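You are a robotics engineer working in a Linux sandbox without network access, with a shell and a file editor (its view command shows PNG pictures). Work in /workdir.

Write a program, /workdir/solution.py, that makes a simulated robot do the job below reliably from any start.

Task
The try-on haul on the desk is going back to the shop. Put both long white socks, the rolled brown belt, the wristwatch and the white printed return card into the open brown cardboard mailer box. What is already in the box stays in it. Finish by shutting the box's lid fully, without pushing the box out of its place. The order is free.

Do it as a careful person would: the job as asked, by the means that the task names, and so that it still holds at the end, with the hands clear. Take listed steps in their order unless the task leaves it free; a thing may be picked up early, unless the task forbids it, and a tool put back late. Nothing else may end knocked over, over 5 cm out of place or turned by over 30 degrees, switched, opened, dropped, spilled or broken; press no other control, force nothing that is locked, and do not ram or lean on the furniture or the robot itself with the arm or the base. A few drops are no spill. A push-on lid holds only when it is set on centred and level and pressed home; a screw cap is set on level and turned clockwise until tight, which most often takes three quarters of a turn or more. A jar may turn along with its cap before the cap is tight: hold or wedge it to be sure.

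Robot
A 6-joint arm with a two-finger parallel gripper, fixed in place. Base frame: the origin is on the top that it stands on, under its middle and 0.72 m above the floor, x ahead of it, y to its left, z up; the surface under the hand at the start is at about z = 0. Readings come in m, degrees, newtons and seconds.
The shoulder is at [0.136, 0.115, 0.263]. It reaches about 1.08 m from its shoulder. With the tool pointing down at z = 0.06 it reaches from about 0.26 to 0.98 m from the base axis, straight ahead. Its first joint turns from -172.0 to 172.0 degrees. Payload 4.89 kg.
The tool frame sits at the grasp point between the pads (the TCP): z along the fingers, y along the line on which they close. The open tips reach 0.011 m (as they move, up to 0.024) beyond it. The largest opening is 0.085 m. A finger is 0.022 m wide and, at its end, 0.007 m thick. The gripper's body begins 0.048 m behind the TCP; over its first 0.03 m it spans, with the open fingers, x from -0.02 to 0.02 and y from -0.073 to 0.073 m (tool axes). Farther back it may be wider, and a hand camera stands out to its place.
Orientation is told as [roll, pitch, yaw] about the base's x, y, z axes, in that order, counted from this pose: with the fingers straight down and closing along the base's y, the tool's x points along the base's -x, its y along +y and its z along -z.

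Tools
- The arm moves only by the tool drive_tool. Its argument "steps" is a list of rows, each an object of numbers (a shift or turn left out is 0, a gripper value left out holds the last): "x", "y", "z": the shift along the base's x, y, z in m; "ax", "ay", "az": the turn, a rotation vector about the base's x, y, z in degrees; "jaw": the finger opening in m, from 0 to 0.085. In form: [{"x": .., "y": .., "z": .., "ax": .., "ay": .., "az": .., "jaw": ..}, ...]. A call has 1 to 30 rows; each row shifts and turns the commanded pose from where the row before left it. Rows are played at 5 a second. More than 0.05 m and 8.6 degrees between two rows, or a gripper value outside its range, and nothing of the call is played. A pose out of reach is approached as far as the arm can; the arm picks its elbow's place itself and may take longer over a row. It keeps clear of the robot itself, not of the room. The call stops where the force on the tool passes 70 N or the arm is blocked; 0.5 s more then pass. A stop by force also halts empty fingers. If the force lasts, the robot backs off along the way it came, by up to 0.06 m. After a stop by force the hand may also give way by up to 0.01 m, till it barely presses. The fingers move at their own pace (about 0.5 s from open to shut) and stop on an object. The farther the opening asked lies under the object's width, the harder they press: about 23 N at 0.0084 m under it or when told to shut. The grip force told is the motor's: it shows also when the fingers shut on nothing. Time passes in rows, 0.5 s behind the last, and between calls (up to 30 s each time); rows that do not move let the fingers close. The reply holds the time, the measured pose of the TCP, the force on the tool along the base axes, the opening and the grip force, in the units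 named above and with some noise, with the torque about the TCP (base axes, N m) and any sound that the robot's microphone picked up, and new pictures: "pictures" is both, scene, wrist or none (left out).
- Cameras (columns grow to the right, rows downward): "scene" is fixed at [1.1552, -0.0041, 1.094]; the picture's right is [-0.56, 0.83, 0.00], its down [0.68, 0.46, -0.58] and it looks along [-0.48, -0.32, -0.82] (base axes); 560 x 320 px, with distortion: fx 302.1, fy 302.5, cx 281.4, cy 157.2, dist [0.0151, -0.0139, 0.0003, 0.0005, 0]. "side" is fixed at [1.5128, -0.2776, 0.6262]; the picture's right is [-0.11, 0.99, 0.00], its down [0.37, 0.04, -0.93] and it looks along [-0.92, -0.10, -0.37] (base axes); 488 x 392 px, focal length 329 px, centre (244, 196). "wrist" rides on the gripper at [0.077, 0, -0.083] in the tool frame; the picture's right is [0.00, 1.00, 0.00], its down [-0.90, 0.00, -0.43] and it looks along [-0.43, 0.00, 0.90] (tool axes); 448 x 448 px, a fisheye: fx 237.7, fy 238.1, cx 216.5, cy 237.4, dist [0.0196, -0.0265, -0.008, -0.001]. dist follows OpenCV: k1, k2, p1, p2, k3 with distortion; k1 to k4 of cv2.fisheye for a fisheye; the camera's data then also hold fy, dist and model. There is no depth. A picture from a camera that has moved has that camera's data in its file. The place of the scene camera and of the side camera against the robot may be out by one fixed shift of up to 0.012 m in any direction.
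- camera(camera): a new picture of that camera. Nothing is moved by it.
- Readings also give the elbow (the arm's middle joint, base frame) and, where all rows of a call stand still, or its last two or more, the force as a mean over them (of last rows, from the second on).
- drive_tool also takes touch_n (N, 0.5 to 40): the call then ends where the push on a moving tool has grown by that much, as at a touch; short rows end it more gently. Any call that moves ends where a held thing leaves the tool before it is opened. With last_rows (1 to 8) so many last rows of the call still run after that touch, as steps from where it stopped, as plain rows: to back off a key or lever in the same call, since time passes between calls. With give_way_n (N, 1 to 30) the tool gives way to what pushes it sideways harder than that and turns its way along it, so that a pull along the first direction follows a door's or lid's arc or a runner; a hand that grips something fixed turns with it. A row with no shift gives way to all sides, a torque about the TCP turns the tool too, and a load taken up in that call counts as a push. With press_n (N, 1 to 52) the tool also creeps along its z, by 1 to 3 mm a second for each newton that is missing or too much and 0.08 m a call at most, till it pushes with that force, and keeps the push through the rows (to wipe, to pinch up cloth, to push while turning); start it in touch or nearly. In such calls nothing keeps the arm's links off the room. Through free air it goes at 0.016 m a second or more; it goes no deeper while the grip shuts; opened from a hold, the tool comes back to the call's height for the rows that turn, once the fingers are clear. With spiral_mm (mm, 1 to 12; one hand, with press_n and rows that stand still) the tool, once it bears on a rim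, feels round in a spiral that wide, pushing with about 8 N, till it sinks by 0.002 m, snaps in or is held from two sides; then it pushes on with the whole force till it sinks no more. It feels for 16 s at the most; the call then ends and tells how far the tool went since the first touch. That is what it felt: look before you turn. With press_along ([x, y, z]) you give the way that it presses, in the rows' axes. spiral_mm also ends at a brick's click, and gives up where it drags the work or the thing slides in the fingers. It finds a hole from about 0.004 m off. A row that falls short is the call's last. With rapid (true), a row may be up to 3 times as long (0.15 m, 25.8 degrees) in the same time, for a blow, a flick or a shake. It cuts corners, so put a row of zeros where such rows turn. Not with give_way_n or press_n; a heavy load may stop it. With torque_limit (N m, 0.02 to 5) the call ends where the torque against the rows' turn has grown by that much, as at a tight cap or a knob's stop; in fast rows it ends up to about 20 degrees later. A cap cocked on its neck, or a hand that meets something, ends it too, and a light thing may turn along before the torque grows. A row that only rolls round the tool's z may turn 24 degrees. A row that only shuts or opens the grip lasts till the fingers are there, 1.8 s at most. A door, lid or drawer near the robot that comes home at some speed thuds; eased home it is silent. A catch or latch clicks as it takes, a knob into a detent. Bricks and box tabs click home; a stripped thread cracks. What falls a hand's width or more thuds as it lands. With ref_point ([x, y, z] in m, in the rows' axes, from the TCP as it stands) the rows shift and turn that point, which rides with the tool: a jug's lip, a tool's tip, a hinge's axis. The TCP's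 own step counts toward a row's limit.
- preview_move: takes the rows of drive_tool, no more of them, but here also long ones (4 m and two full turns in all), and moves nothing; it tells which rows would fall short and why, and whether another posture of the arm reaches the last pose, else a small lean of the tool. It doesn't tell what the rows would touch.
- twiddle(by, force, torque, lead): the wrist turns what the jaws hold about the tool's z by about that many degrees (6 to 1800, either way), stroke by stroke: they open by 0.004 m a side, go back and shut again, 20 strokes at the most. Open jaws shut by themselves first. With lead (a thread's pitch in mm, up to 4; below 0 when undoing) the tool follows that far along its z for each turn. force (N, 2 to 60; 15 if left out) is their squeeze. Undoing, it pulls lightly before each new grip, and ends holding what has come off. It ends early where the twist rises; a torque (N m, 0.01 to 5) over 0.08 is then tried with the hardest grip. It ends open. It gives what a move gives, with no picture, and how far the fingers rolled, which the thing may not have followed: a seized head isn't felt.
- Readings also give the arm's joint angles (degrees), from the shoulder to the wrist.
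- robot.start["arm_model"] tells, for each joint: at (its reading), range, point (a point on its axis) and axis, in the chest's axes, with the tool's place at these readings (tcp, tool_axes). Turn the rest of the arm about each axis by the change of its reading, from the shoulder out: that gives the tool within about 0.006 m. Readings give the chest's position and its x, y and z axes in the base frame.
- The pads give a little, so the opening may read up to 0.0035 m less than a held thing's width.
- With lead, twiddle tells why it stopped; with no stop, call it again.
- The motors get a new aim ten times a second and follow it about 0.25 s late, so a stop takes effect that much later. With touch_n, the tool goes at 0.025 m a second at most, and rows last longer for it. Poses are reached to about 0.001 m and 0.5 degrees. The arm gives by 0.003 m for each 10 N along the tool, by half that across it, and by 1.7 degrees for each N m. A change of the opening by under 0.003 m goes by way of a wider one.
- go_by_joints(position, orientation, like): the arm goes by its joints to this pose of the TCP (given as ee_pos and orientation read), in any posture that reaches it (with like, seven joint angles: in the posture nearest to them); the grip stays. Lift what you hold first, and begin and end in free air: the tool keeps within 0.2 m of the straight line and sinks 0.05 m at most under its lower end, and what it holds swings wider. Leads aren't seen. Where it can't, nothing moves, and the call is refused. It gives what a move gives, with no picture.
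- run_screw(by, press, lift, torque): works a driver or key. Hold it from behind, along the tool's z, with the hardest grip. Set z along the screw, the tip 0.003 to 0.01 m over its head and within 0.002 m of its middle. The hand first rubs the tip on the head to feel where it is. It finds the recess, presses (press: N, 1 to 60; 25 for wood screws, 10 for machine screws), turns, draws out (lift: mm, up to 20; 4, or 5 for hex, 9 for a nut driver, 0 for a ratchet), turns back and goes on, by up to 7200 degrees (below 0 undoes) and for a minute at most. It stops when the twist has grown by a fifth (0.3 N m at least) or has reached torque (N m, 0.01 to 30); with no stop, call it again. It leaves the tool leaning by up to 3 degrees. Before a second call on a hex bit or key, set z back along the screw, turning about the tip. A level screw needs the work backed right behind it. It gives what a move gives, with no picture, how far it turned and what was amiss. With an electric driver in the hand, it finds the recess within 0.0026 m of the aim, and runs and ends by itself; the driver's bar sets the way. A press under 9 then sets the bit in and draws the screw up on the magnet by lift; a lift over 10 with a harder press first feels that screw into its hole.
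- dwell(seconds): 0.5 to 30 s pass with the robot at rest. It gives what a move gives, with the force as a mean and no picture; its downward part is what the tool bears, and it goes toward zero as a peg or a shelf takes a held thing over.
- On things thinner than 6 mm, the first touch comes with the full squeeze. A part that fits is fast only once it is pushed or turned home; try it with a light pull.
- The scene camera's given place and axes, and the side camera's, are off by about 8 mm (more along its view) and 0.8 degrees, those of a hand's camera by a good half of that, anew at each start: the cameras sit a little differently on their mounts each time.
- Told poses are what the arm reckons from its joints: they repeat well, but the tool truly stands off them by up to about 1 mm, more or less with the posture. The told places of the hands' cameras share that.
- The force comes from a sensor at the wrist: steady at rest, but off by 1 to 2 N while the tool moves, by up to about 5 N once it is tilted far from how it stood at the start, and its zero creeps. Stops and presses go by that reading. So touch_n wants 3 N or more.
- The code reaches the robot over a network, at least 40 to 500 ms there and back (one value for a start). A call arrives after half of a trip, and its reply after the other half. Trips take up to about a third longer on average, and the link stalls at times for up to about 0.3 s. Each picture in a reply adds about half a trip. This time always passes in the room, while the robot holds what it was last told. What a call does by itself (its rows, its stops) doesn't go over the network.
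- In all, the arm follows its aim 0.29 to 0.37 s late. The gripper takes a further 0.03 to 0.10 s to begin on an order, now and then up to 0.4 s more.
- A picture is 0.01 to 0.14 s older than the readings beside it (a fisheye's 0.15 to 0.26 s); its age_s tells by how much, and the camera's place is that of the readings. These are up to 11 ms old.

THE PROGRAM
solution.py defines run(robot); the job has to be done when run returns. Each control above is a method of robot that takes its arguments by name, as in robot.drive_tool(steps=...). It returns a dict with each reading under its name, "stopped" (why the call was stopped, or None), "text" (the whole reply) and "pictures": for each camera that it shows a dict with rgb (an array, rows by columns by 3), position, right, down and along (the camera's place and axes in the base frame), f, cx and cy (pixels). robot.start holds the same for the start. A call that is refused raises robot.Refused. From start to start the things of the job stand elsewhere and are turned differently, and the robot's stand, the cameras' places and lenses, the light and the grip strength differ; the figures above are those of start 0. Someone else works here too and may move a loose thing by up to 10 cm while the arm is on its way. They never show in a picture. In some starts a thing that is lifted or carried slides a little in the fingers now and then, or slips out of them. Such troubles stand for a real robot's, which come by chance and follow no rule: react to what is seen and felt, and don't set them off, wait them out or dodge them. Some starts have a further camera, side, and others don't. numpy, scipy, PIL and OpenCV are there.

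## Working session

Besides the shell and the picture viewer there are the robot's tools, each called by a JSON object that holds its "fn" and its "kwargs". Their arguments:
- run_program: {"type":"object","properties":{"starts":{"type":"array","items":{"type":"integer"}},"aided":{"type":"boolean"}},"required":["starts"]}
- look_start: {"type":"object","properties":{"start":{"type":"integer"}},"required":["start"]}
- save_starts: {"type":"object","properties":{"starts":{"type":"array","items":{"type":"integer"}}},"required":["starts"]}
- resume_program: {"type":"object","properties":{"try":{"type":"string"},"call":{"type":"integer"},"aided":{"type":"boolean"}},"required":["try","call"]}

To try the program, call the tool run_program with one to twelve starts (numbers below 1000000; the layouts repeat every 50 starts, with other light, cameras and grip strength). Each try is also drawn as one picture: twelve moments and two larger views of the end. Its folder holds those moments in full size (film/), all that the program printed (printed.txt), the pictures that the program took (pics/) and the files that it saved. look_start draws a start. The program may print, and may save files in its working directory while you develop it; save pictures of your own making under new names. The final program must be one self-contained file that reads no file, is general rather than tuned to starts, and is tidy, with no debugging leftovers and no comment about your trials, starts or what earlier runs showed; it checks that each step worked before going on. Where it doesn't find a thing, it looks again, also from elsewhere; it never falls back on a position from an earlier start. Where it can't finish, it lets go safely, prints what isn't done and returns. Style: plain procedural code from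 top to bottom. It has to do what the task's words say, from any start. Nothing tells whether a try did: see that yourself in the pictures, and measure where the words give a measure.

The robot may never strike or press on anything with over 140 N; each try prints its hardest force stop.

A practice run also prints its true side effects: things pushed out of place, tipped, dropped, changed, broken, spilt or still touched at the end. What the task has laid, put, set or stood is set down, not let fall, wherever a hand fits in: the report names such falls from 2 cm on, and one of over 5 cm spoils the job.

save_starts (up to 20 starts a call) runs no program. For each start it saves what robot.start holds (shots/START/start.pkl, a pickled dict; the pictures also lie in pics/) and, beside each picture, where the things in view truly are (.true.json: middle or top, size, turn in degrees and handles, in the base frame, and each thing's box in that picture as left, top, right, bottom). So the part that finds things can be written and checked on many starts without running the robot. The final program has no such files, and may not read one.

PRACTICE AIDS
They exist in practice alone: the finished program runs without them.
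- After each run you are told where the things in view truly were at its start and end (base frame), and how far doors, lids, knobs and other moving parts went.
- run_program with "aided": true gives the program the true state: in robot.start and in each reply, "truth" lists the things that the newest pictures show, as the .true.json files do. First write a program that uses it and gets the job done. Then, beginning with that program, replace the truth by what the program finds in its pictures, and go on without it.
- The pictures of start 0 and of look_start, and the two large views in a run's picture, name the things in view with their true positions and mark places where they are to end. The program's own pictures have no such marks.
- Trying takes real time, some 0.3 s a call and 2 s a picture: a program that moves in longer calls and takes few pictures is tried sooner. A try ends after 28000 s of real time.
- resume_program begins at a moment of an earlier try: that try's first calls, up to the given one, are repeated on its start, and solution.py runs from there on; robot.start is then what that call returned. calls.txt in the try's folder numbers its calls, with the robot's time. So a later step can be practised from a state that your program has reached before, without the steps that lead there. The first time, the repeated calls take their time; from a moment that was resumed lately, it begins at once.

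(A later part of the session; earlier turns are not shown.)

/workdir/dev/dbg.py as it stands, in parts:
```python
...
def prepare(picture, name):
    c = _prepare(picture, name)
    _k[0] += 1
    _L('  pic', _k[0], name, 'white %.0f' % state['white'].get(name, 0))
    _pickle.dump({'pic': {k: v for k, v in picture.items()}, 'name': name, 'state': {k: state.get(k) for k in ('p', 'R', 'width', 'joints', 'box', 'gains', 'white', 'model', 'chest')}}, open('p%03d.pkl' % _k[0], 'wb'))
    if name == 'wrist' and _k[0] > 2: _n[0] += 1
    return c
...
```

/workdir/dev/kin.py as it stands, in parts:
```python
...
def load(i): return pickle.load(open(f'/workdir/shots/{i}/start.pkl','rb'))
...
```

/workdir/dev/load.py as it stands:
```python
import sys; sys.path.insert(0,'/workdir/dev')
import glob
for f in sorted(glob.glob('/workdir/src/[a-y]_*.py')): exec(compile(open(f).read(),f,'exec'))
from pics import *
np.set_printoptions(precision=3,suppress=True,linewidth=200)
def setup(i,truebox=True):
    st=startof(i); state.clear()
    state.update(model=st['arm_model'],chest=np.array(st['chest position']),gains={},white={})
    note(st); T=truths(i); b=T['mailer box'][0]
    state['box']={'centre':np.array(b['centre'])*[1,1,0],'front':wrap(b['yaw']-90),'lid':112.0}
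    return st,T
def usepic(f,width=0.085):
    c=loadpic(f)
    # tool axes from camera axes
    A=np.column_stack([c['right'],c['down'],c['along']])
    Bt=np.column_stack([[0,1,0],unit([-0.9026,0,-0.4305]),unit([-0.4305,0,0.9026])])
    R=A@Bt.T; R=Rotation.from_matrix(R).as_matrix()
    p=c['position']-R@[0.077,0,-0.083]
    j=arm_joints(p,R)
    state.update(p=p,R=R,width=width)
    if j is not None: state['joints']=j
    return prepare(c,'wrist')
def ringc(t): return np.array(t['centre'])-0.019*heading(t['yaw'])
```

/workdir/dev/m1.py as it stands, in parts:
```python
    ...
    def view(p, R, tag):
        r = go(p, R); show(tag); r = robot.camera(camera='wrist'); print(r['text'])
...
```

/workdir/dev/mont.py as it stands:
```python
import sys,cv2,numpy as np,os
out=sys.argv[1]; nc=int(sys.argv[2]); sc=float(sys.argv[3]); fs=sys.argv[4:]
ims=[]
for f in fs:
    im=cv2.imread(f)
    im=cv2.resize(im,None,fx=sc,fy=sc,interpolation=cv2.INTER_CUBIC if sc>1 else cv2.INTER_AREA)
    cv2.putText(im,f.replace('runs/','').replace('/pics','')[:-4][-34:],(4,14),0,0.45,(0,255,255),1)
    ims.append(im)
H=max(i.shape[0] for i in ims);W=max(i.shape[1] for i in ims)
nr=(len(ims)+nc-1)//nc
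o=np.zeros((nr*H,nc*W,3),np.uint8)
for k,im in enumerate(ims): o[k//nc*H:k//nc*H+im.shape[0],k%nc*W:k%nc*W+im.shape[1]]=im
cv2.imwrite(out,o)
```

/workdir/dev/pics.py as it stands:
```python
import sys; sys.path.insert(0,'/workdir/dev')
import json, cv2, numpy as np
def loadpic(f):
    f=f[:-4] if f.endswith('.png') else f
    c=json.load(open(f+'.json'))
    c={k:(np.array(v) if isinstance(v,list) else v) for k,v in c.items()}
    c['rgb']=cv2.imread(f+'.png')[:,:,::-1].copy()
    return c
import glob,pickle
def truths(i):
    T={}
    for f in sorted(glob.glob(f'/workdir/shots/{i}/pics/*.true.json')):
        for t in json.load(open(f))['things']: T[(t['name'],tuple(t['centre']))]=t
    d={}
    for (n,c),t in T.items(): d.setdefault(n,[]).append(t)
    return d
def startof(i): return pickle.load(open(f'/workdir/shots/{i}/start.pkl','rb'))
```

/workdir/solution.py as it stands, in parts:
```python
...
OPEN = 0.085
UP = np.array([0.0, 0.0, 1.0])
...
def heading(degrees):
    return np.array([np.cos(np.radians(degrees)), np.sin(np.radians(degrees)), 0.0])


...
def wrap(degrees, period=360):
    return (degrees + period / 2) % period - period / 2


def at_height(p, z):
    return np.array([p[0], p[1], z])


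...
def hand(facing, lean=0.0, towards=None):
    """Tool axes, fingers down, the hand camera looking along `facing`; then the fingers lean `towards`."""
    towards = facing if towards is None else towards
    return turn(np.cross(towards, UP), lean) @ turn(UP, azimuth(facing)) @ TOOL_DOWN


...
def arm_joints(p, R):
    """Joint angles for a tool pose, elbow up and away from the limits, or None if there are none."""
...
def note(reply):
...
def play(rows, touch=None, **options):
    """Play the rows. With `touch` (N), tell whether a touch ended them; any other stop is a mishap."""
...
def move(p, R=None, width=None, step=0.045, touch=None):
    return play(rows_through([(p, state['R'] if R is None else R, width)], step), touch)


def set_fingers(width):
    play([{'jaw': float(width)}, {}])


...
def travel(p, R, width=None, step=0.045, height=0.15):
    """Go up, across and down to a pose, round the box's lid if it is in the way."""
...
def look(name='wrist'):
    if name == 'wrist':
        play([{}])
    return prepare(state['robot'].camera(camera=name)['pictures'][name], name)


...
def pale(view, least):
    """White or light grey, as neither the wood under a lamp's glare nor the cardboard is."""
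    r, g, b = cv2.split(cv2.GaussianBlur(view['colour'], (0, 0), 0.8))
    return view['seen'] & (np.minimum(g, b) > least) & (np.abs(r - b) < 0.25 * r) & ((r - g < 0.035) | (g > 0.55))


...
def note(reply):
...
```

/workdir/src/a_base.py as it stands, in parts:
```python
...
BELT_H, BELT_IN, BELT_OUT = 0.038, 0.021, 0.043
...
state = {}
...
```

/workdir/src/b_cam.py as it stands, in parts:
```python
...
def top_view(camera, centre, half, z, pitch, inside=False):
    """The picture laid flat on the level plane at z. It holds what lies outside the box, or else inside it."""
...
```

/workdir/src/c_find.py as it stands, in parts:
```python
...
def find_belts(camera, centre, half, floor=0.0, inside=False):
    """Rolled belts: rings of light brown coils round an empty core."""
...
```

```bash
cd /workdir; ls runs/009_start0 | head -12; F=$(find runs/009_start0 -name log.txt); echo $F; grep -n "box " $F | head -5; awk '/^#[0-9]+ 7[89]\./{p=1} p{print; n++} n>62{exit}' $F | cut -c1-190
```

```text
calls.txt
film
film.png
log.txt
p001.pkl
p002.pkl
p003.pkl
p004.pkl
p005.pkl
p006.pkl
p007.pkl
p008.pkl
runs/009_start0/log.txt
4:    box 0.81 [ 0.835 -0.41 ] 90 108.75
8:    box 0.82 [ 0.835 -0.41 ] 88.5 112.75
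12:    box 0.77 [ 0.829 -0.407] 89.5 112.75
13:    box 0.79 [ 0.833 -0.407] 89.5 113.75
32:    box 0.75 [ 0.829 -0.407] 89.5 113.75
#37 78.6 [-0.02 -0.    0.26] tilt 0 F [0.1, -0.1, 0.2] w 0.0852 ['look:374', 'view_of:677'] 
  pic 10 wrist white 226
    box 0.74 [ 0.829 -0.407] 89.5 113.75
    belt [(array([-0.2  ,  0.436]), 0.044, -90)]
#39 82.3 [-0.2    0.436  0.16 ] tilt 0 F [0.5, -0.4, 0.4] w 0.0852 ['travel:269', 'view_of:676'] 
#40 83.2 [-0.2    0.436  0.16 ] tilt 0 F [0.2, -0.3, 0.2] w 0.0852 ['look:374', 'view_of:677'] 
  pic 11 wrist white 222
    belt [(array([-0.205,  0.44 ]), 0.047, -90)]
#42 86.6 [-0.229  0.463  0.106] tilt 0 F [0.1, 0.1, 0.6] w 0.0852 ['travel:269', 'pack_rigid:872'] 
#43 88.5 [-0.228  0.463  0.076] tilt 0 F [0.2, -0.1, 0.9] w 0.0852 ['pack_rigid:873', 'pack:1180'] 
#44 89.5 [-0.228  0.463  0.076] tilt 0 F [0.3, -0.1, 0.6] w 0.0852 ['look:374', 'pack_rigid:875'] 
  pic 12 wrist white 248
    belt [(array([-0.202,  0.441]), 0.096, -90)]
#46 91.2 [-0.225  0.463  0.076] tilt 0 F [-0.1, -0.2, 0.6] w 0.052 ['pack_rigid:885', 'pack:1180'] 
#47 94.0 [-0.225  0.463  0.031] tilt 0 F [0.5, -0.1, 0.5] w 0.052 ['pack_rigid:886', 'pack:1180'] 
#48 95.3 [-0.225  0.463  0.032] tilt 0 F [0.0, -0.5, 0.9] w 0.0364 ['set_fingers:228', 'pack_rigid:889'] 
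#49 96.2 [-0.225  0.464  0.05 ] tilt 0 F [-0.3, -0.7, -1.5] w 0.0364 ['travel:269', 'let_go:1163'] 
#50 98.2 [-0.225  0.464  0.032] tilt 0 F [0.1, -0.2, -1.4] w 0.0364 ['lower_until_touch:805', 'let_go:1164'] stopped in row 5: the force on the tool changed by as much as was asked; the comm
#51 99.5 [-0.225  0.464  0.032] tilt 0 F [-0.2, -0.4, 0.2] w 0.0619 ['set_fingers:228', 'let_go:1166'] 
#52 101.2 [-0.225  0.464  0.165] tilt 0 F [0.2, -0.5, -0.1] w 0.0619 ['let_go:1167', 'pack:1186'] 
#53 103.7 [-0.225  0.463  0.159] tilt 0 F [0.2, -0.2, 0.3] w 0.0852 ['travel:269', 'view_of:676'] 
#54 104.7 [-0.225  0.463  0.159] tilt 0 F [0.2, -0.3, 0.3] w 0.0852 ['look:374', 'view_of:677'] 
  pic 13 wrist white 211
    belt [(array([-0.203,  0.436]), 0.023, -90)]
    belt [(array([-0.2  ,  0.436]), 0.044, -90)]
    belt [(array([-0.209,  0.434]), 0.036, -90)]
#56 107.7 [-0.42  0.3   0.32] tilt 0 F [0.6, 0.0, 0.6] w 0.0852 ['travel:269', 'view_of:676'] 
#57 108.6 [-0.419  0.3    0.32 ] tilt 0 F [0.2, -0.1, 0.4] w 0.0852 ['look:374', 'view_of:677'] 
  pic 14 wrist white 185
    belt [(array([-0.209,  0.413]), 0.021, -104)]
#59 111.4 [-0.21   0.414  0.16 ] tilt 0 F [0.3, 0.0, 0.5] w 0.0848 ['travel:269', 'view_of:676'] 
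#60 112.3 [-0.21   0.414  0.16 ] tilt 0 F [0.1, -0.2, 0.2] w 0.0852 ['look:374', 'view_of:677'] 
  pic 15 wrist white 194
    belt [(array([-0.203,  0.437]), 0.038, -90)]
#62 115.6 [-0.225  0.459  0.107] tilt 0 F [0.2, -0.5, 0.7] w 0.0852 ['travel:269', 'pack_rigid:872'] 
#63 117.7 [-0.226  0.46   0.075] tilt 0 F [0.6, -0.3, 0.7] w 0.0852 ['pack_rigid:873', 'pack:1180'] 
#64 118.6 [-0.226  0.46   0.076] tilt 0 F [0.4, -0.3, 0.4] w 0.0852 ['look:374', 'pack_rigid:875'] 
  pic 16 wrist white 260
    belt [(array([-0.2  ,  0.438]), 0.084, -90)]
#66 120.4 [-0.222  0.461  0.076] tilt 0 F [-0.1, -0.4, 0.0] w 0.052 ['pack_rigid:885', 'pack:1180'] 
#67 122.9 [-0.222  0.461  0.031] tilt 0 F [0.3, -0.6, 0.4] w 0.052 ['pack_rigid:886', 'pack:1180'] 
#68 124.4 [-0.222  0.461  0.031] tilt 0 F [-0.8, 0.5, 2.9] w 0.0367 ['set_fingers:228', 'pack_rigid:889'] 
#69 125.3 [-0.223  0.461  0.05 ] tilt 0 F [0.7, -0.8, -1.4] w 0.0367 ['travel:269', 'let_go:1163'] 
#70 127.2 [-0.223  0.461  0.032] tilt 0 F [0.4, -0.5, -1.3] w 0.0367 ['lower_until_touch:805', 'let_go:1164'] stopped in row 5: the force on the tool changed by as much as was asked; the com
#71 128.6 [-0.223  0.461  0.032] tilt 0 F [0.2, 0.1, 0.0] w 0.0624 ['set_fingers:228', 'let_go:1166'] 
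#72 130.3 [-0.223  0.461  0.165] tilt 0 F [0.1, -0.1, 0.0] w 0.0624 ['let_go:1167', 'pack:1186'] 
#73 132.8 [-0.221  0.461  0.16 ] tilt 0 F [0.2, -0.3, 0.1] w 0.0852 ['travel:269', 'view_of:676'] 
#74 133.7 [-0.222  0.461  0.16 ] tilt 0 F [0.0, 0.1, 0.2] w 0.0852 ['look:374', 'view_of:677'] 
  pic 17 wrist white 210
    belt [(array([-0.201,  0.434]), 0.042, -90)]
#76 137.0 [-0.224  0.456  0.107] tilt 1 F [0.2, -0.3, 0.3] w 0.0852 ['travel:269', 'pack_rigid:872'] 
#77 139.1 [-0.224  0.456  0.075] tilt 0 F [0.3, -0.3, 0.5] w 0.0852 ['pack_rigid:873', 'pack:1180'] 
#78 140.1 [-0.224  0.456  0.076] tilt 0 F [0.4, -0.6, 0.4] w 0.0852 ['look:374', 'pack_rigid:875'] 
  pic 18 wrist white 246
    belt [(array([-0.235,  0.477]), 0.091, -90)]
#80 141.4 [-0.224  0.456  0.076] tilt 0 F [0.2, -0.4, 0.3] w 0.0852 ['set_fingers:228', 'let_go:1166'] 
#81 142.7 [-0.224  0.456  0.165] tilt 0 F [0.5, -0.4, -0.3] w 0.0852 ['let_go:1167', 'pack:1186'] 
#82 144.7 [-0.225  0.457  0.161] tilt 0 F [0.3, -0.2, 0.6] w 0.0852 ['travel:269', 'view_of:676'] 
#83 145.6 [-0.225  0.457  0.16 ] tilt 0 F [0.2, -0.3, 0.3] w 0.0852 ['look:374', 'view_of:677'] 
  pic 19 wrist white 210
    belt [(array([-0.239,  0.475]), 0.046, -90)]
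#85 149.4 [-0.267  0.459  0.106] tilt 0 F [0.3, -0.2, 0.5] w 0.0852 ['travel:269', 'pack_rigid:872'] 
#86 151.5 [-0.267  0.459  0.076] tilt 0 F [0.8, -0.5, 0.1] w 0.0852 ['pack_rigid:873', 'pack:1180'] 
```

```bash
cd /workdir; for r in 009_start0 009_start2; do echo $r; grep -n -A1 "pack_rigid:875" runs/$r/log.txt >/dev/null; grep -E "pack_rigid:(886|889|89[0-9])|^    belt" runs/$r/log.txt | grep -B1 -E "pack_rigid:(886|889|89[0-9])" | grep -v '^--' | cut -c1-120 | head -32; done; cat > dev/rp.py <<'E'
from load import *
import pickle
def replay(run,k):
    d=pickle.load(open('/workdir/runs/%s/p%03d.pkl'%(run,k),'rb')); state.update({a:b for a,b in d['state'].items() if b is not None})
    return prepare(d['pic'],d['name'])
def img(view): return np.uint8(np.clip(view['colour'][...,::-1],0,1)*255*np.where(view['seen'],1,0.5)[...,None])
def save(ims,nc,scale=1,name='a.png'):
    ims=[cv2.resize(i,None,fx=scale,fy=scale,interpolation=cv2.INTER_CUBIC if scale>1 else cv2.INTER_AREA) for i in ims]
    H=max(i.shape[0] for i in ims);W=max(i.shape[1] for i in ims); o=np.zeros(((len(ims)+nc-1)//nc*H,nc*W,3),np.uint8)
    for k,im in enumerate(ims): o[k//nc*H:k//nc*H+im.shape[0],k%nc*W:k%nc*W+im.shape[1]]=im if im.ndim==3 else im[...,None]
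    cv2.imwrite('/workdir/dev/'+name,o)
def raw(c): return c['rgb'][...,::-1].copy()
E
cat > dev/t.py <<'E'
from rp import *
ims=[]
for run,k,p in (('009_start0',12,[0.635,0.040,0]),('009_start0',13,[0.635,0.040,0]),('009_start0',16,[0.635,0.040,0])):
    c=replay(run,k); v=top_view(c,np.array(p),0.1,BELT_H,0.0005); i=img(v)
    for r in (0.013,0.021,0.043): cv2.circle(i,(200,200),int(r/0.0005),(0,255,0),1)
    ims+=[i]
save(ims,3)
E
cd dev; python3 t.py
```

```text
009_start0
    belt [(array([-0.202,  0.441]), 0.096, -90)]
#47 94.0 [-0.225  0.463  0.031] tilt 0 F [0.5, -0.1, 0.5] w 0.052 ['pack_rigid:886', 'pack:1180'] 
#48 95.3 [-0.225  0.463  0.032] tilt 0 F [0.0, -0.5, 0.9] w 0.0364 ['set_fingers:228', 'pack_rigid:889'] 
    belt [(array([-0.2  ,  0.438]), 0.084, -90)]
#67 122.9 [-0.222  0.461  0.031] tilt 0 F [0.3, -0.6, 0.4] w 0.052 ['pack_rigid:886', 'pack:1180'] 
#68 124.4 [-0.222  0.461  0.031] tilt 0 F [-0.8, 0.5, 2.9] w 0.0367 ['set_fingers:228', 'pack_rigid:889'] 
    belt [(array([-0.243,  0.477]), 0.11, -90)]
#90 155.4 [-0.27   0.461  0.057] tilt 0 F [0.8, -0.3, 0.5] w 0.0524 ['pack_rigid:886', 'pack:1180'] stopped in row 6: th
    belt [(array([-0.232,  0.478]), 0.069, -90)]
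#101 172.6 [-0.204  0.462  0.057] tilt 0 F [0.6, -0.4, 1.1] w 0.0524 ['pack_rigid:886', 'pack:1180'] stopped in row 6: t
    belt [(array([-0.236,  0.48 ]), 0.109, -90)]
#112 190.4 [-0.266  0.492  0.058] tilt 10 F [0.3, -0.4, 1.1] w 0.0524 ['pack_rigid:886', 'pack:1180'] stopped in row 7: 
#123 206.7 [-0.314  0.378  0.026] tilt 0 F [0.4, -0.5, 0.2] w 0.0751 ['pack_rigid:886', 'pack:1180'] 
#124 208.7 [-0.313  0.378  0.026] tilt 0 F [-0.9, -0.1, 3.2] w 0.0424 ['set_fingers:228', 'pack_rigid:889'] 
#125 209.8 [-0.314  0.379  0.055] tilt 0 F [0.7, -0.1, -0.3] w 0.0424 ['pack_rigid:891', 'pack:1180'] 
#126 215.5 [0.039 0.09  0.165] tilt 0 F [0.2, -0.5, -0.1] w 0.0424 ['travel:269', 'pack_rigid:893'] 
#127 217.3 [0.041 0.09  0.076] tilt 0 F [-0.1, -0.1, -0.4] w 0.0424 ['pack_rigid:894', 'pack:1180'] 
#128 219.8 [0.041 0.09  0.044] tilt 0 F [1.9, 0.4, 2.4] w 0.0424 ['lower_until_touch:805', 'pack_rigid:895'] stopped in 
#129 221.0 [0.041 0.09  0.043] tilt 0 F [0.3, -0.2, 0.5] w 0.0624 ['pack_rigid:897', 'pack:1180'] 
#130 222.3 [0.04  0.09  0.094] tilt 0 F [0.4, -0.3, 0.0] w 0.0624 ['pack_rigid:899', 'pack:1180'] 
009_start2
    belt [(array([-0.069,  0.272]), 0.089, 150)]
#52 107.3 [-0.061  0.303  0.057] tilt 0 F [-0.5, 0.0, 0.8] w 0.0524 ['pack_rigid:886', 'pack:1180'] stopped in row 6: th
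    belt [(array([-0.071,  0.274]), 0.104, 150)]
#63 124.9 [-0.086  0.246  0.057] tilt 0 F [-0.3, -0.5, 0.5] w 0.0524 ['pack_rigid:886', 'pack:1180'] stopped in row 7: t
    belt [(array([-0.069,  0.272]), 0.09, 150)]
#74 144.5 [-0.06   0.304  0.057] tilt 0 F [-1.3, -0.1, 1.1] w 0.0524 ['pack_rigid:886', 'pack:1180'] stopped in row 6: t
    belt [(array([-0.067,  0.276]), 0.102, 135)]
#85 162.5 [-0.047  0.251  0.059] tilt 10 F [-0.7, -0.8, 0.1] w 0.0524 ['pack_rigid:886', 'pack:1180'] stopped in row 6: 
    belt [(array([-0.068,  0.273]), 0.086, 150)]
#96 179.1 [-0.059  0.303  0.057] tilt 0 F [-0.7, -0.4, -0.1] w 0.0524 ['pack_rigid:886', 'pack:1180'] stopped in row 7: 
#107 199.0 [-0.297  0.299  0.028] tilt 10 F [-0.3, -0.2, -0.2] w 0.0753 ['pack_rigid:886', 'pack:1180'] 
#108 200.7 [-0.298  0.299  0.028] tilt 10 F [-0.4, -1.1, 0.0] w 0.0423 ['set_fingers:228', 'pack_rigid:889'] 
#109 202.2 [-0.298  0.299  0.057] tilt 10 F [-0.6, -0.4, -1.4] w 0.0423 ['pack_rigid:891', 'pack:1180'] 
#110 207.7 [0.021 0.1   0.166] tilt 10 F [-0.8, -0.7, -1.0] w 0.0428 ['travel:269', 'pack_rigid:893'] 
#111 209.7 [0.019 0.099 0.077] tilt 10 F [-0.2, -0.6, -1.1] w 0.0428 ['pack_rigid:894', 'pack:1180'] 
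#112 212.3 [0.02  0.101 0.046] tilt 10 F [-1.9, -0.7, 0.9] w 0.0428 ['lower_until_touch:805', 'pack_rigid:895'] stopped 
#113 213.7 [0.02  0.101 0.045] tilt 10 F [-0.9, -0.7, -0.9] w 0.0624 ['pack_rigid:897', 'pack:1180'] 
#114 215.2 [0.013 0.096 0.095] tilt 10 F [-0.2, -0.3, -1.3] w 0.0624 ['pack_rigid:899', 'pack:1180'] 
```

View /workdir/dev/a.png

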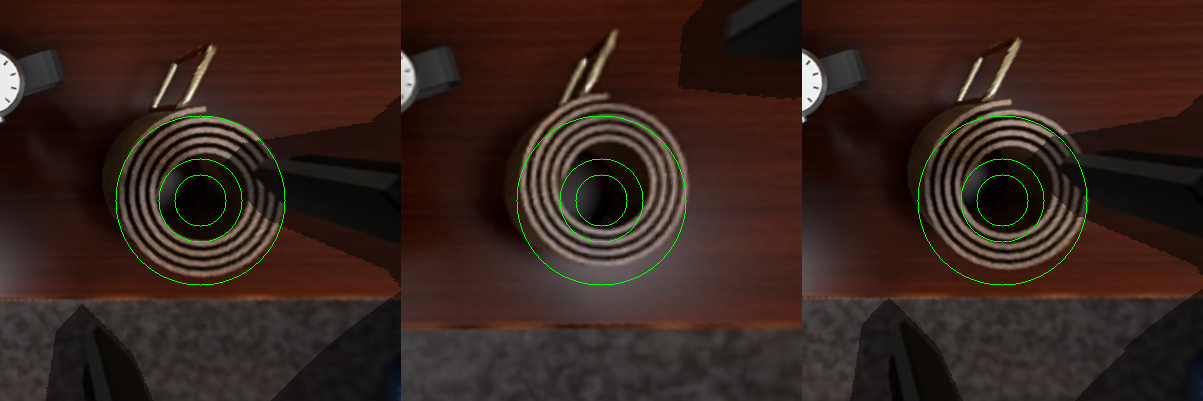

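```bash
cd /workdir; for r in 009_start0 009_start2; do echo $r; grep -B1 -E "^    (card|edge)" runs/$r/log.txt | grep -v '^--' | cut -c1-120 | head -16; done; cat > dev/m6.py <<'E'

def run(robot):
    np.set_printoptions(precision=4, suppress=True, linewidth=200)
    state.update(robot=robot, model=robot.start['arm_model'], chest=np.array(robot.start['chest position']), gains={}, white={})
    note(robot.start)
    b = [t for t in robot.start['truth'] if t['name'] == 'mailer box'][0]
    state['box'] = {'centre': np.array(b['centre']) * [1, 1, 0], 'front': wrap(b['yaw'] - 90), 'lid': 112.0}
    def belt():
        t = [t for t in robot.camera(camera='scene')['truth'] if t['name'] == 'rolled belt'][0]
        return at_height(np.array(t['centre']) - 0.019 * heading(t['yaw']), 0), t['yaw'], t
    c, yaw, t = belt()
    def orient(n, p):
        return [R for R in (hand(s * np.cross(n, UP)) for s in (1, -1)) if arm_joints(p, R) is not None and abs(arm_joints(p, R)[6]) < 125][0]
    travel(c + 0.12 * UP, orient(heading(yaw + 180), c + 0.1 * UP), OPEN); look()
    c, yaw, t = belt()
    for rel in (180, 90):
        n = heading(yaw + rel); f = np.cross(n, UP); R = orient(n, c + 0.1 * UP); s = 'rel %d:' % rel
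        for a, b_ in ((0, 0), (4, 0), (8, 0), (-4, 0), (-8, 0), (0, 3), (0, 6), (0, -3), (0, -6)):
            p = c + (0.0425 + 0.0035 + a / 1000) * n + b_ / 1000 * f
            move(at_height(p, 0.057), R, OPEN)
            hit = move(at_height(p, 0.039), R, step=0.003, touch=3)
            s += ' (%d,%d)%s%.0f' % (a, b_, 'X' if hit else 'o', 1000 * (state['p'][2] - 0.0108))
            move(at_height(p, 0.057), R)
        c2, yaw2, _ = belt(); print(s, 'moved', c2 - c); c, yaw = c2, yaw2
    s = 'widths'
    for rel in (90, 120, 150, 180, 225, 270):
        n = heading(yaw + rel); R = orient(n, c + 0.1 * UP); p = c + 0.0295 * n
        move(at_height(p, 0.07), R, 0.052)
        hit = move(at_height(p, 0.031), R, step=0.005, touch=4)
        if not hit:
            set_fingers(0); w = state['width']; c2, yaw2, _ = belt()
            s += ' %d: %.4f centre %.4f %.4f' % (rel, w, (p - c2) @ n, (p - c2) @ np.cross(n, UP)); set_fingers(0.052); c, yaw = c2, yaw2
        else: s += ' %d: hit' % rel
        move(at_height(p, 0.07), R)
    print(s)
    d = heading(yaw); p = c + 0.066 * d
    R = orient(np.cross(d, UP), p + 0.1 * UP)
    move(at_height(p, 0.08), R, 0.05); look()
    hit = move(at_height(p, 0.029), R, step=0.005, touch=4); look()
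    play([{'jaw': w} for w in (0.03, 0.02, 0.01, 0.0)] + [{}]); print('buckle', hit, state['width'], belt()[2]); look()
    move(at_height(p, 0.07), step=0.01); print(state['width'], belt()[2]); look()
    play([{'x': 0.03}, {'x': -0.03}] * 3 + [{}] * 5); print(state['width'], belt()[2])
    move(at_height(p, 0.02), step=0.005, touch=4); set_fingers(0.04); move(at_height(p, 0.1))
E
cat src/[a-g]_*.py dev/m6.py > solution.py
```

```text
009_start0
    box 0.74 [ 0.829 -0.407] 89.5 113.75
    card [(array([-0.369, -0.155]), 1.484, 3)]
  pic 28 wrist white 185
    card []
    card []
  pic 29 wrist white 208
    card [(array([-0.373, -0.155]), 0.966, 3)]
  pic 30 wrist white 197
    card []
  pic 31 wrist white 203
    card [(array([-0.375, -0.155]), 0.968, 2)]
  pic 32 wrist white 176
    card [(array([-0.368, -0.153]), 0.946, 3)]
  pic 33 wrist white 193
    card []
009_start2
    box 0.71 [0.399 0.872] 179.0 115.75
    card [(array([-0.368, -0.162]), 0.907, 2)]
  pic 25 wrist white 202
    card [(array([-0.365, -0.159]), 0.84, 2)]
  pic 26 wrist white 232
    edge (array([-0.425,  0.519]), np.float64(89.9))
  pic 27 wrist white 215
    card []
  pic 28 wrist white 206
    card [(array([-0.365, -0.159]), 0.84, 3)]
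  pic 29 wrist white 243
    edge (array([-0.422,  0.519]), np.float64(89.8))
  pic 30 wrist white 208
    card []
  pic 31 wrist white 199
    card [(array([-0.365, -0.159]), 0.842, 3)]
```

{"fn": "run_program", "kwargs": {"starts": [0], "aided": true}}

```text
start 0: the program ran to its end; ended at 126 s after 101 calls; force stops 0; side effects: none; picture: runs/010_start0/film.png
truly, at the start (base frame, m): white sock middle [0.461, -0.327, 0.008], its own corners (two of the hem, then the upper outer ends) [[0.605, -0.194, 0.01], [0.39, -0.296, 0.009], [0.366, -0.502, 0.01], [0.428, -0.502, 0.011]], the middle of its top edge [0.487, -0.316, 0.006], 100% lying open; mailer box middle [0.83, -0.4, 0.048], turned 180.0 degrees; white sock middle [0.29, -0.29, 0.01], its own corners (two of the hem, then the upper outer ends) [[0.43, -0.164, 0.01], [0.215, -0.266, 0.009], [0.235, -0.363, 0.032], [0.278, -0.399, 0.026]], the middle of its top edge [0.312, -0.286, 0.006], 96% lying open; rolled belt middle [0.635, 0.021, 0.019], turned -90.0 degrees; wristwatch middle [0.522, -0.02, 0.014], turned 163.0 degrees; return card middle [0.46, -0.555, 0.0], its own corners [[0.521, -0.514, 0.0], [0.394, -0.521, 0.0], [0.398, -0.596, 0.0], [0.525, -0.59, 0.0]], 100% lying open; mailer lid middle [0.83, -0.639, 0.276], turned to 112.0 degrees (shut 0.0, open 112.0)
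truly, at the end (base frame, m): white sock middle [0.461, -0.327, 0.008], its own corners (two of the hem, then the upper outer ends) [[0.605, -0.194, 0.01], [0.39, -0.296, 0.009], [0.366, -0.502, 0.01], [0.428, -0.502, 0.011]], the middle of its top edge [0.487, -0.316, 0.006], 100% lying open; mailer box middle [0.83, -0.4, 0.048], turned 180.0 degrees; white sock middle [0.29, -0.29, 0.01], its own corners (two of the hem, then the upper outer ends) [[0.43, -0.164, 0.01], [0.215, -0.266, 0.009], [0.235, -0.363, 0.032], [0.278, -0.399, 0.026]], the middle of its top edge [0.312, -0.286, 0.006], 96% lying open; rolled belt middle [0.66, 0.02, 0.019], turned -117.0 degrees; wristwatch middle [0.522, -0.02, 0.014], turned 163.0 degrees; return card middle [0.46, -0.555, 0.0], its own corners [[0.521, -0.514, 0.0], [0.394, -0.521, 0.0], [0.398, -0.596, 0.0], [0.525, -0.59, 0.0]], 100% lying open; mailer lid middle [0.83, -0.639, 0.276], turned to 112.0 degrees (shut 0.0, open 112.0); tape measure middle [0.67, -0.26, 0.037], turned -180.0 degrees; navy shorts middle [0.846, -0.402, 0.014], its own corners (two of the hem, then the upper outer ends) [[1.024, -0.291, 0.006], [1.014, -0.291, 0.011], [0.896, -0.283, 0.018], [0.904, -0.289, 0.02]], the middle of its top edge [0.706, -0.294, 0.017], 30% lying open
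truly, parts that move: mailer lid turns from 0 (shut) to 112 (open) degrees: 112 at the start, 112 to 112 on the way, 112 at the end
rel 180: (0,0)o28 (4,0)X36 (8,0)X36 (-4,0)X28 (-8,0)X36 (0,3)X36 (0,6)X36 (0,-3)X36 (0,-6)X36 moved [0. 0. 0.]
rel 90: (0,0)X36 (4,0)X36 (8,0)X36 (-4,0)X36 (-8,0)X36 (0,3)o28 (0,6)X37 (0,-3)X36 (0,-6)X36 moved [0. 0. 0.]
widths 90: hit 120: hit 150: 0.0372 centre 0.0240 0.0005 180: hit 225: hit 270: hit
buckle False 0.0032 {'name': 'rolled belt', 'centre': [0.66, 0.019, 0.019], 'size': [0.124, 0.086, 0.038], 'yaw': -118.0, 'tilt': 1, 'foot_top_z': [-0.001, 0.039]}
0.0036 {'name': 'rolled belt', 'centre': [0.657, 0.019, 0.054], 'size': [0.124, 0.086, 0.038], 'yaw': -117.0, 'tilt': 10, 'foot_top_z': [0.023, 0.086]}
0.0036 {'name': 'rolled belt', 'centre': [0.657, 0.019, 0.054], 'size': [0.124, 0.086, 0.038], 'yaw': -117.0, 'tilt': 10, 'foot_top_z': [0.023, 0.085]}
```

```bash
cd /workdir; python3 - <<'E'
s=open('dev/m6.py').read()
a=s.index("    for rel in (180, 90):")
s=s[:a]+'''    for rel, side, ahead in ((0, 0, 0), (30, 5, 0), (-45, -6, 5), (75, 3, -5), (-15, 0, -9)):
        f = heading(yaw + rel); R = hand(f); n = np.cross(UP, f)
        aim = c + side / 1000 * n + ahead / 1000 * f
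        travel(at_height(aim - 0.043 * f, 0.07), R, OPEN)
        hit = move(at_height(aim - 0.043 * f, 0.018), R, step=0.005, touch=4)
        p = at_height(aim - 0.025 * f, 0.018)
        move(p, R, step=0.005); F = state['reply']['contact_force']
        c1 = belt()[0]
        set_fingers(0); w = state['width']; c2 = belt()[0]
        s = '%s hit %s F %s pushed %.4f %.4f w %.4f gf %.0f ahead %.4f' % ((rel, side, ahead), hit, F, (c1 - c) @ f, (c1 - c) @ n, w, state['reply']['gripper_force'], (c2 - p) @ f)
        try:
            move(p + 0.04 * UP, step=0.015); play([{'x': 0.03}, {'x': -0.03}, {'y': 0.03}, {'y': -0.03}] * 2 + [{}] * 3)
            t = belt()[2]; s += ' up w %.4f tilt %s z %s' % (state['width'], t['tilt'], t['foot_top_z'])
            move(p - 0.005 * UP, step=0.005, touch=4)
        except Mishap as m: s += ' MISHAP %s' % m
        c3 = belt()[0]
        set_fingers(OPEN); move(p - 0.012 * f, step=0.006); move(p - 0.012 * f + 0.05 * UP, step=0.02)
        c, yaw, t = belt(); print(s, 'dragged', (c - c3)[:2])
'''
open('dev/m6.py','w').write(s)
E
cat src/[a-g]_*.py dev/m6.py > solution.py
cat > dev/t.py <<'E'
from rp import *
ims=[];ms=[]
for run,k,p in (('009_start0',28,[0.46,-0.555,0]),('009_start0',30,[0.46,-0.555,0]),('009_start2',27,[0.555,0.51,0]),('009_start2',28,[0.555,0.51,0])):
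    c=replay(run,k); v=top_view(c,np.array(p),0.13,0,0.001); ims+=[img(v)]; ms+=[np.uint8(pale(v,0.4))*255]
    print(v['colour'][130,130:160:6], state['white'])
save(ims+ms,4,1.2)
E
cd dev; python3 t.py
```

```text
[[1.31  1.315 1.319]
 [1.316 1.32  1.32 ]
 [1.326 1.33  1.335]
 [1.327 1.33  1.337]
 [1.336 1.339 1.353]] {'wrist': 184.85421752929688, 'scene': 186.41458129882812}
[[0. 0. 0.]
 [0. 0. 0.]
 [0. 0. 0.]
 [0. 0. 0.]
 [0. 0. 0.]] {'wrist': 196.92710876464844, 'scene': 186.41458129882812}
[[0.98  0.975 0.947]
 [0.985 0.985 0.95 ]
 [0.952 0.951 0.906]
 [0.941 0.937 0.904]
 [0.902 0.908 0.881]] {'wrist': 215.30137634277344, 'scene': 230.14553833007812}
[[1.147 1.166 1.181]
 [1.146 1.163 1.182]
 [1.145 1.161 1.173]
 [1.14  1.154 1.171]
 [0.779 0.782 0.79 ]] {'wrist': 206.10215759277344, 'scene': 230.14553833007812}
```

View /workdir/dev/a.png

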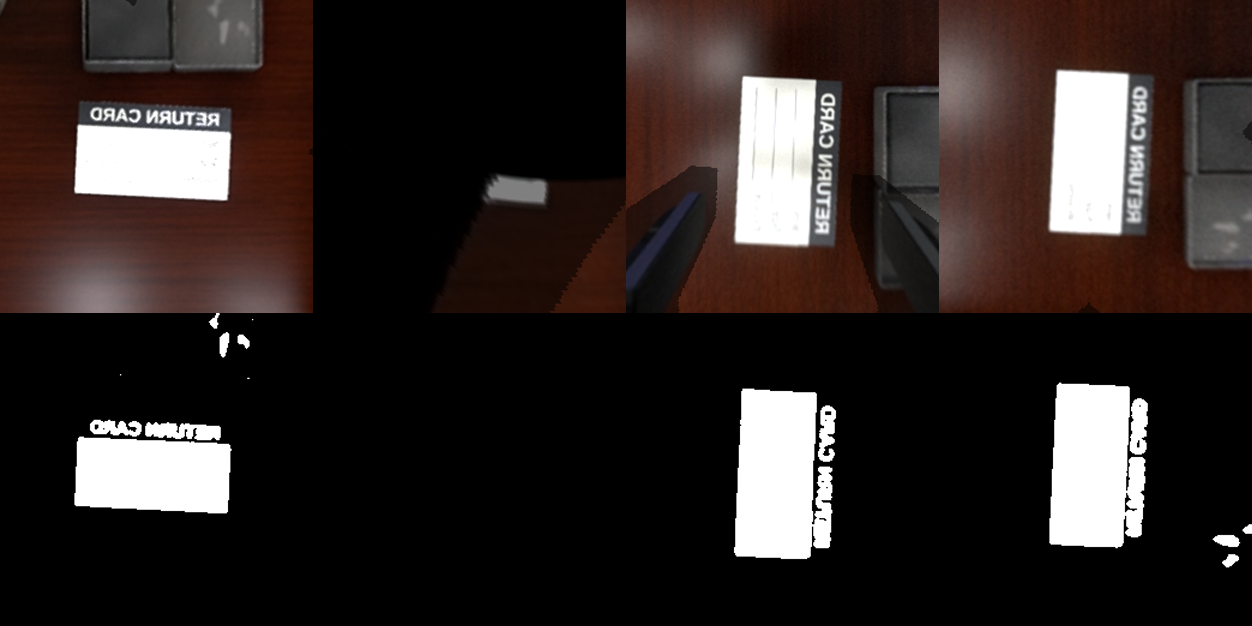

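{"fn": "run_program", "kwargs": {"starts": [0], "aided": true}}

```text
start 0: the program ran to its end; ended at 108 s after 77 calls; force stops 0; side effects: none; picture: runs/011_start0/film.png
truly, at the start (base frame, m): white sock middle [0.461, -0.327, 0.008], its own corners (two of the hem, then the upper outer ends) [[0.605, -0.194, 0.01], [0.39, -0.296, 0.009], [0.366, -0.502, 0.01], [0.428, -0.502, 0.011]], the middle of its top edge [0.487, -0.316, 0.006], 100% lying open; mailer box middle [0.83, -0.4, 0.048], turned 180.0 degrees; white sock middle [0.29, -0.29, 0.01], its own corners (two of the hem, then the upper outer ends) [[0.43, -0.164, 0.01], [0.215, -0.266, 0.009], [0.235, -0.363, 0.032], [0.278, -0.399, 0.026]], the middle of its top edge [0.312, -0.286, 0.006], 96% lying open; rolled belt middle [0.635, 0.021, 0.019], turned -90.0 degrees; wristwatch middle [0.522, -0.02, 0.014], turned 163.0 degrees; return card middle [0.46, -0.555, 0.0], its own corners [[0.521, -0.514, 0.0], [0.394, -0.521, 0.0], [0.398, -0.596, 0.0], [0.525, -0.59, 0.0]], 100% lying open; mailer lid middle [0.83, -0.639, 0.276], turned to 112.0 degrees (shut 0.0, open 112.0)
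truly, at the end (base frame, m): white sock middle [0.461, -0.327, 0.008], its own corners (two of the hem, then the upper outer ends) [[0.605, -0.194, 0.01], [0.39, -0.296, 0.009], [0.366, -0.502, 0.01], [0.428, -0.502, 0.011]], the middle of its top edge [0.487, -0.316, 0.006], 100% lying open; mailer box middle [0.83, -0.4, 0.048], turned 180.0 degrees; white sock middle [0.29, -0.29, 0.01], its own corners (two of the hem, then the upper outer ends) [[0.43, -0.164, 0.01], [0.215, -0.266, 0.009], [0.235, -0.363, 0.032], [0.278, -0.399, 0.026]], the middle of its top edge [0.312, -0.286, 0.006], 96% lying open; rolled belt middle [0.653, -0.057, 0.019], turned -107.0 degrees; wristwatch middle [0.52, -0.004, 0.014], turned 153.0 degrees; return card middle [0.46, -0.555, 0.0], its own corners [[0.521, -0.514, 0.0], [0.394, -0.521, 0.0], [0.398, -0.596, 0.0], [0.525, -0.59, 0.0]], 100% lying open; mailer lid middle [0.83, -0.639, 0.276], turned to 112.0 degrees (shut 0.0, open 112.0); tape measure middle [0.67, -0.26, 0.037], turned -180.0 degrees
truly, parts that move: mailer lid turns from 0 (shut) to 112 (open) degrees: 112 at the start, 112 to 112 on the way, 112 at the end
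(0, 0, 0) hit False F [-0.1, 0.3, 0.1] pushed 0.0000 0.0000 w 0.0000 gf 19 ahead 0.0550 up w 0.0000 tilt 1 z [-0.001, 0.038] dragged [0. 0.]
(30, 5, 0) hit False F [0.1, 0.5, 0.1] pushed 0.0021 0.0015 w 0.0785 gf 23 ahead 0.0286 up w 0.0780 tilt 0 z [0.038, 0.077] dragged [0. 0.]
(-45, -6, 5) hit False F [0.5, 0.0, 0.3] pushed 0.0068 -0.0047 w 0.0000 gf 19 ahead 0.0558 MISHAP stopped in row 3: the held thing left the tool; the commanded pose is now the measured one dragged [0. 0.]
(75, 3, -5) hit True F [4.1, -4.5, 16.7] pushed 0.0049 0.0040 w 0.0000 gf 18 ahead 0.0550 up w 0.0000 tilt 1 z [-0.001, 0.038] dragged [0. 0.]
(-15, 0, -9) hit False F [0.5, 0.0, 0.2] pushed 0.0000 0.0000 w 0.0000 gf 18 ahead 0.0538 up w 0.0000 tilt 1 z [-0.001, 0.038] dragged [0. 0.]
```

```bash
cd /workdir; python3 dev/mont.py dev/a.png 4 0.85 $(ls runs/010_start0/pics/*_wrist.png | tail -4); cat > dev/t.py <<'E'
from rp import *
st,T=setup(0); prepare(st['pictures']['wrist'],'wrist')
ims=[]
for f in ('003_start0/pics/007','003_start0/pics/009','003_start0/pics/004'):
    c=usepic('/workdir/runs/%s_wrist.png'%f); b=find_belts(c,np.array([0.635,0.04,0]),0.15)[0]
    print(c['position']-b['p'])
    v=top_view(c,b['p'],0.1,BELT_H,0.0005); i=img(v)
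    for k in range(0,401,20): i[k,::4]=(0,160,0); i[::4,k]=(0,160,0)
    ims.append(i)
save(ims,3,name='b.png')
E
cd dev; python3 t.py
```

```text
[-0.032 -0.016  0.163]
[-0.15  -0.053  0.163]
[-0.111 -0.035  0.283]
```

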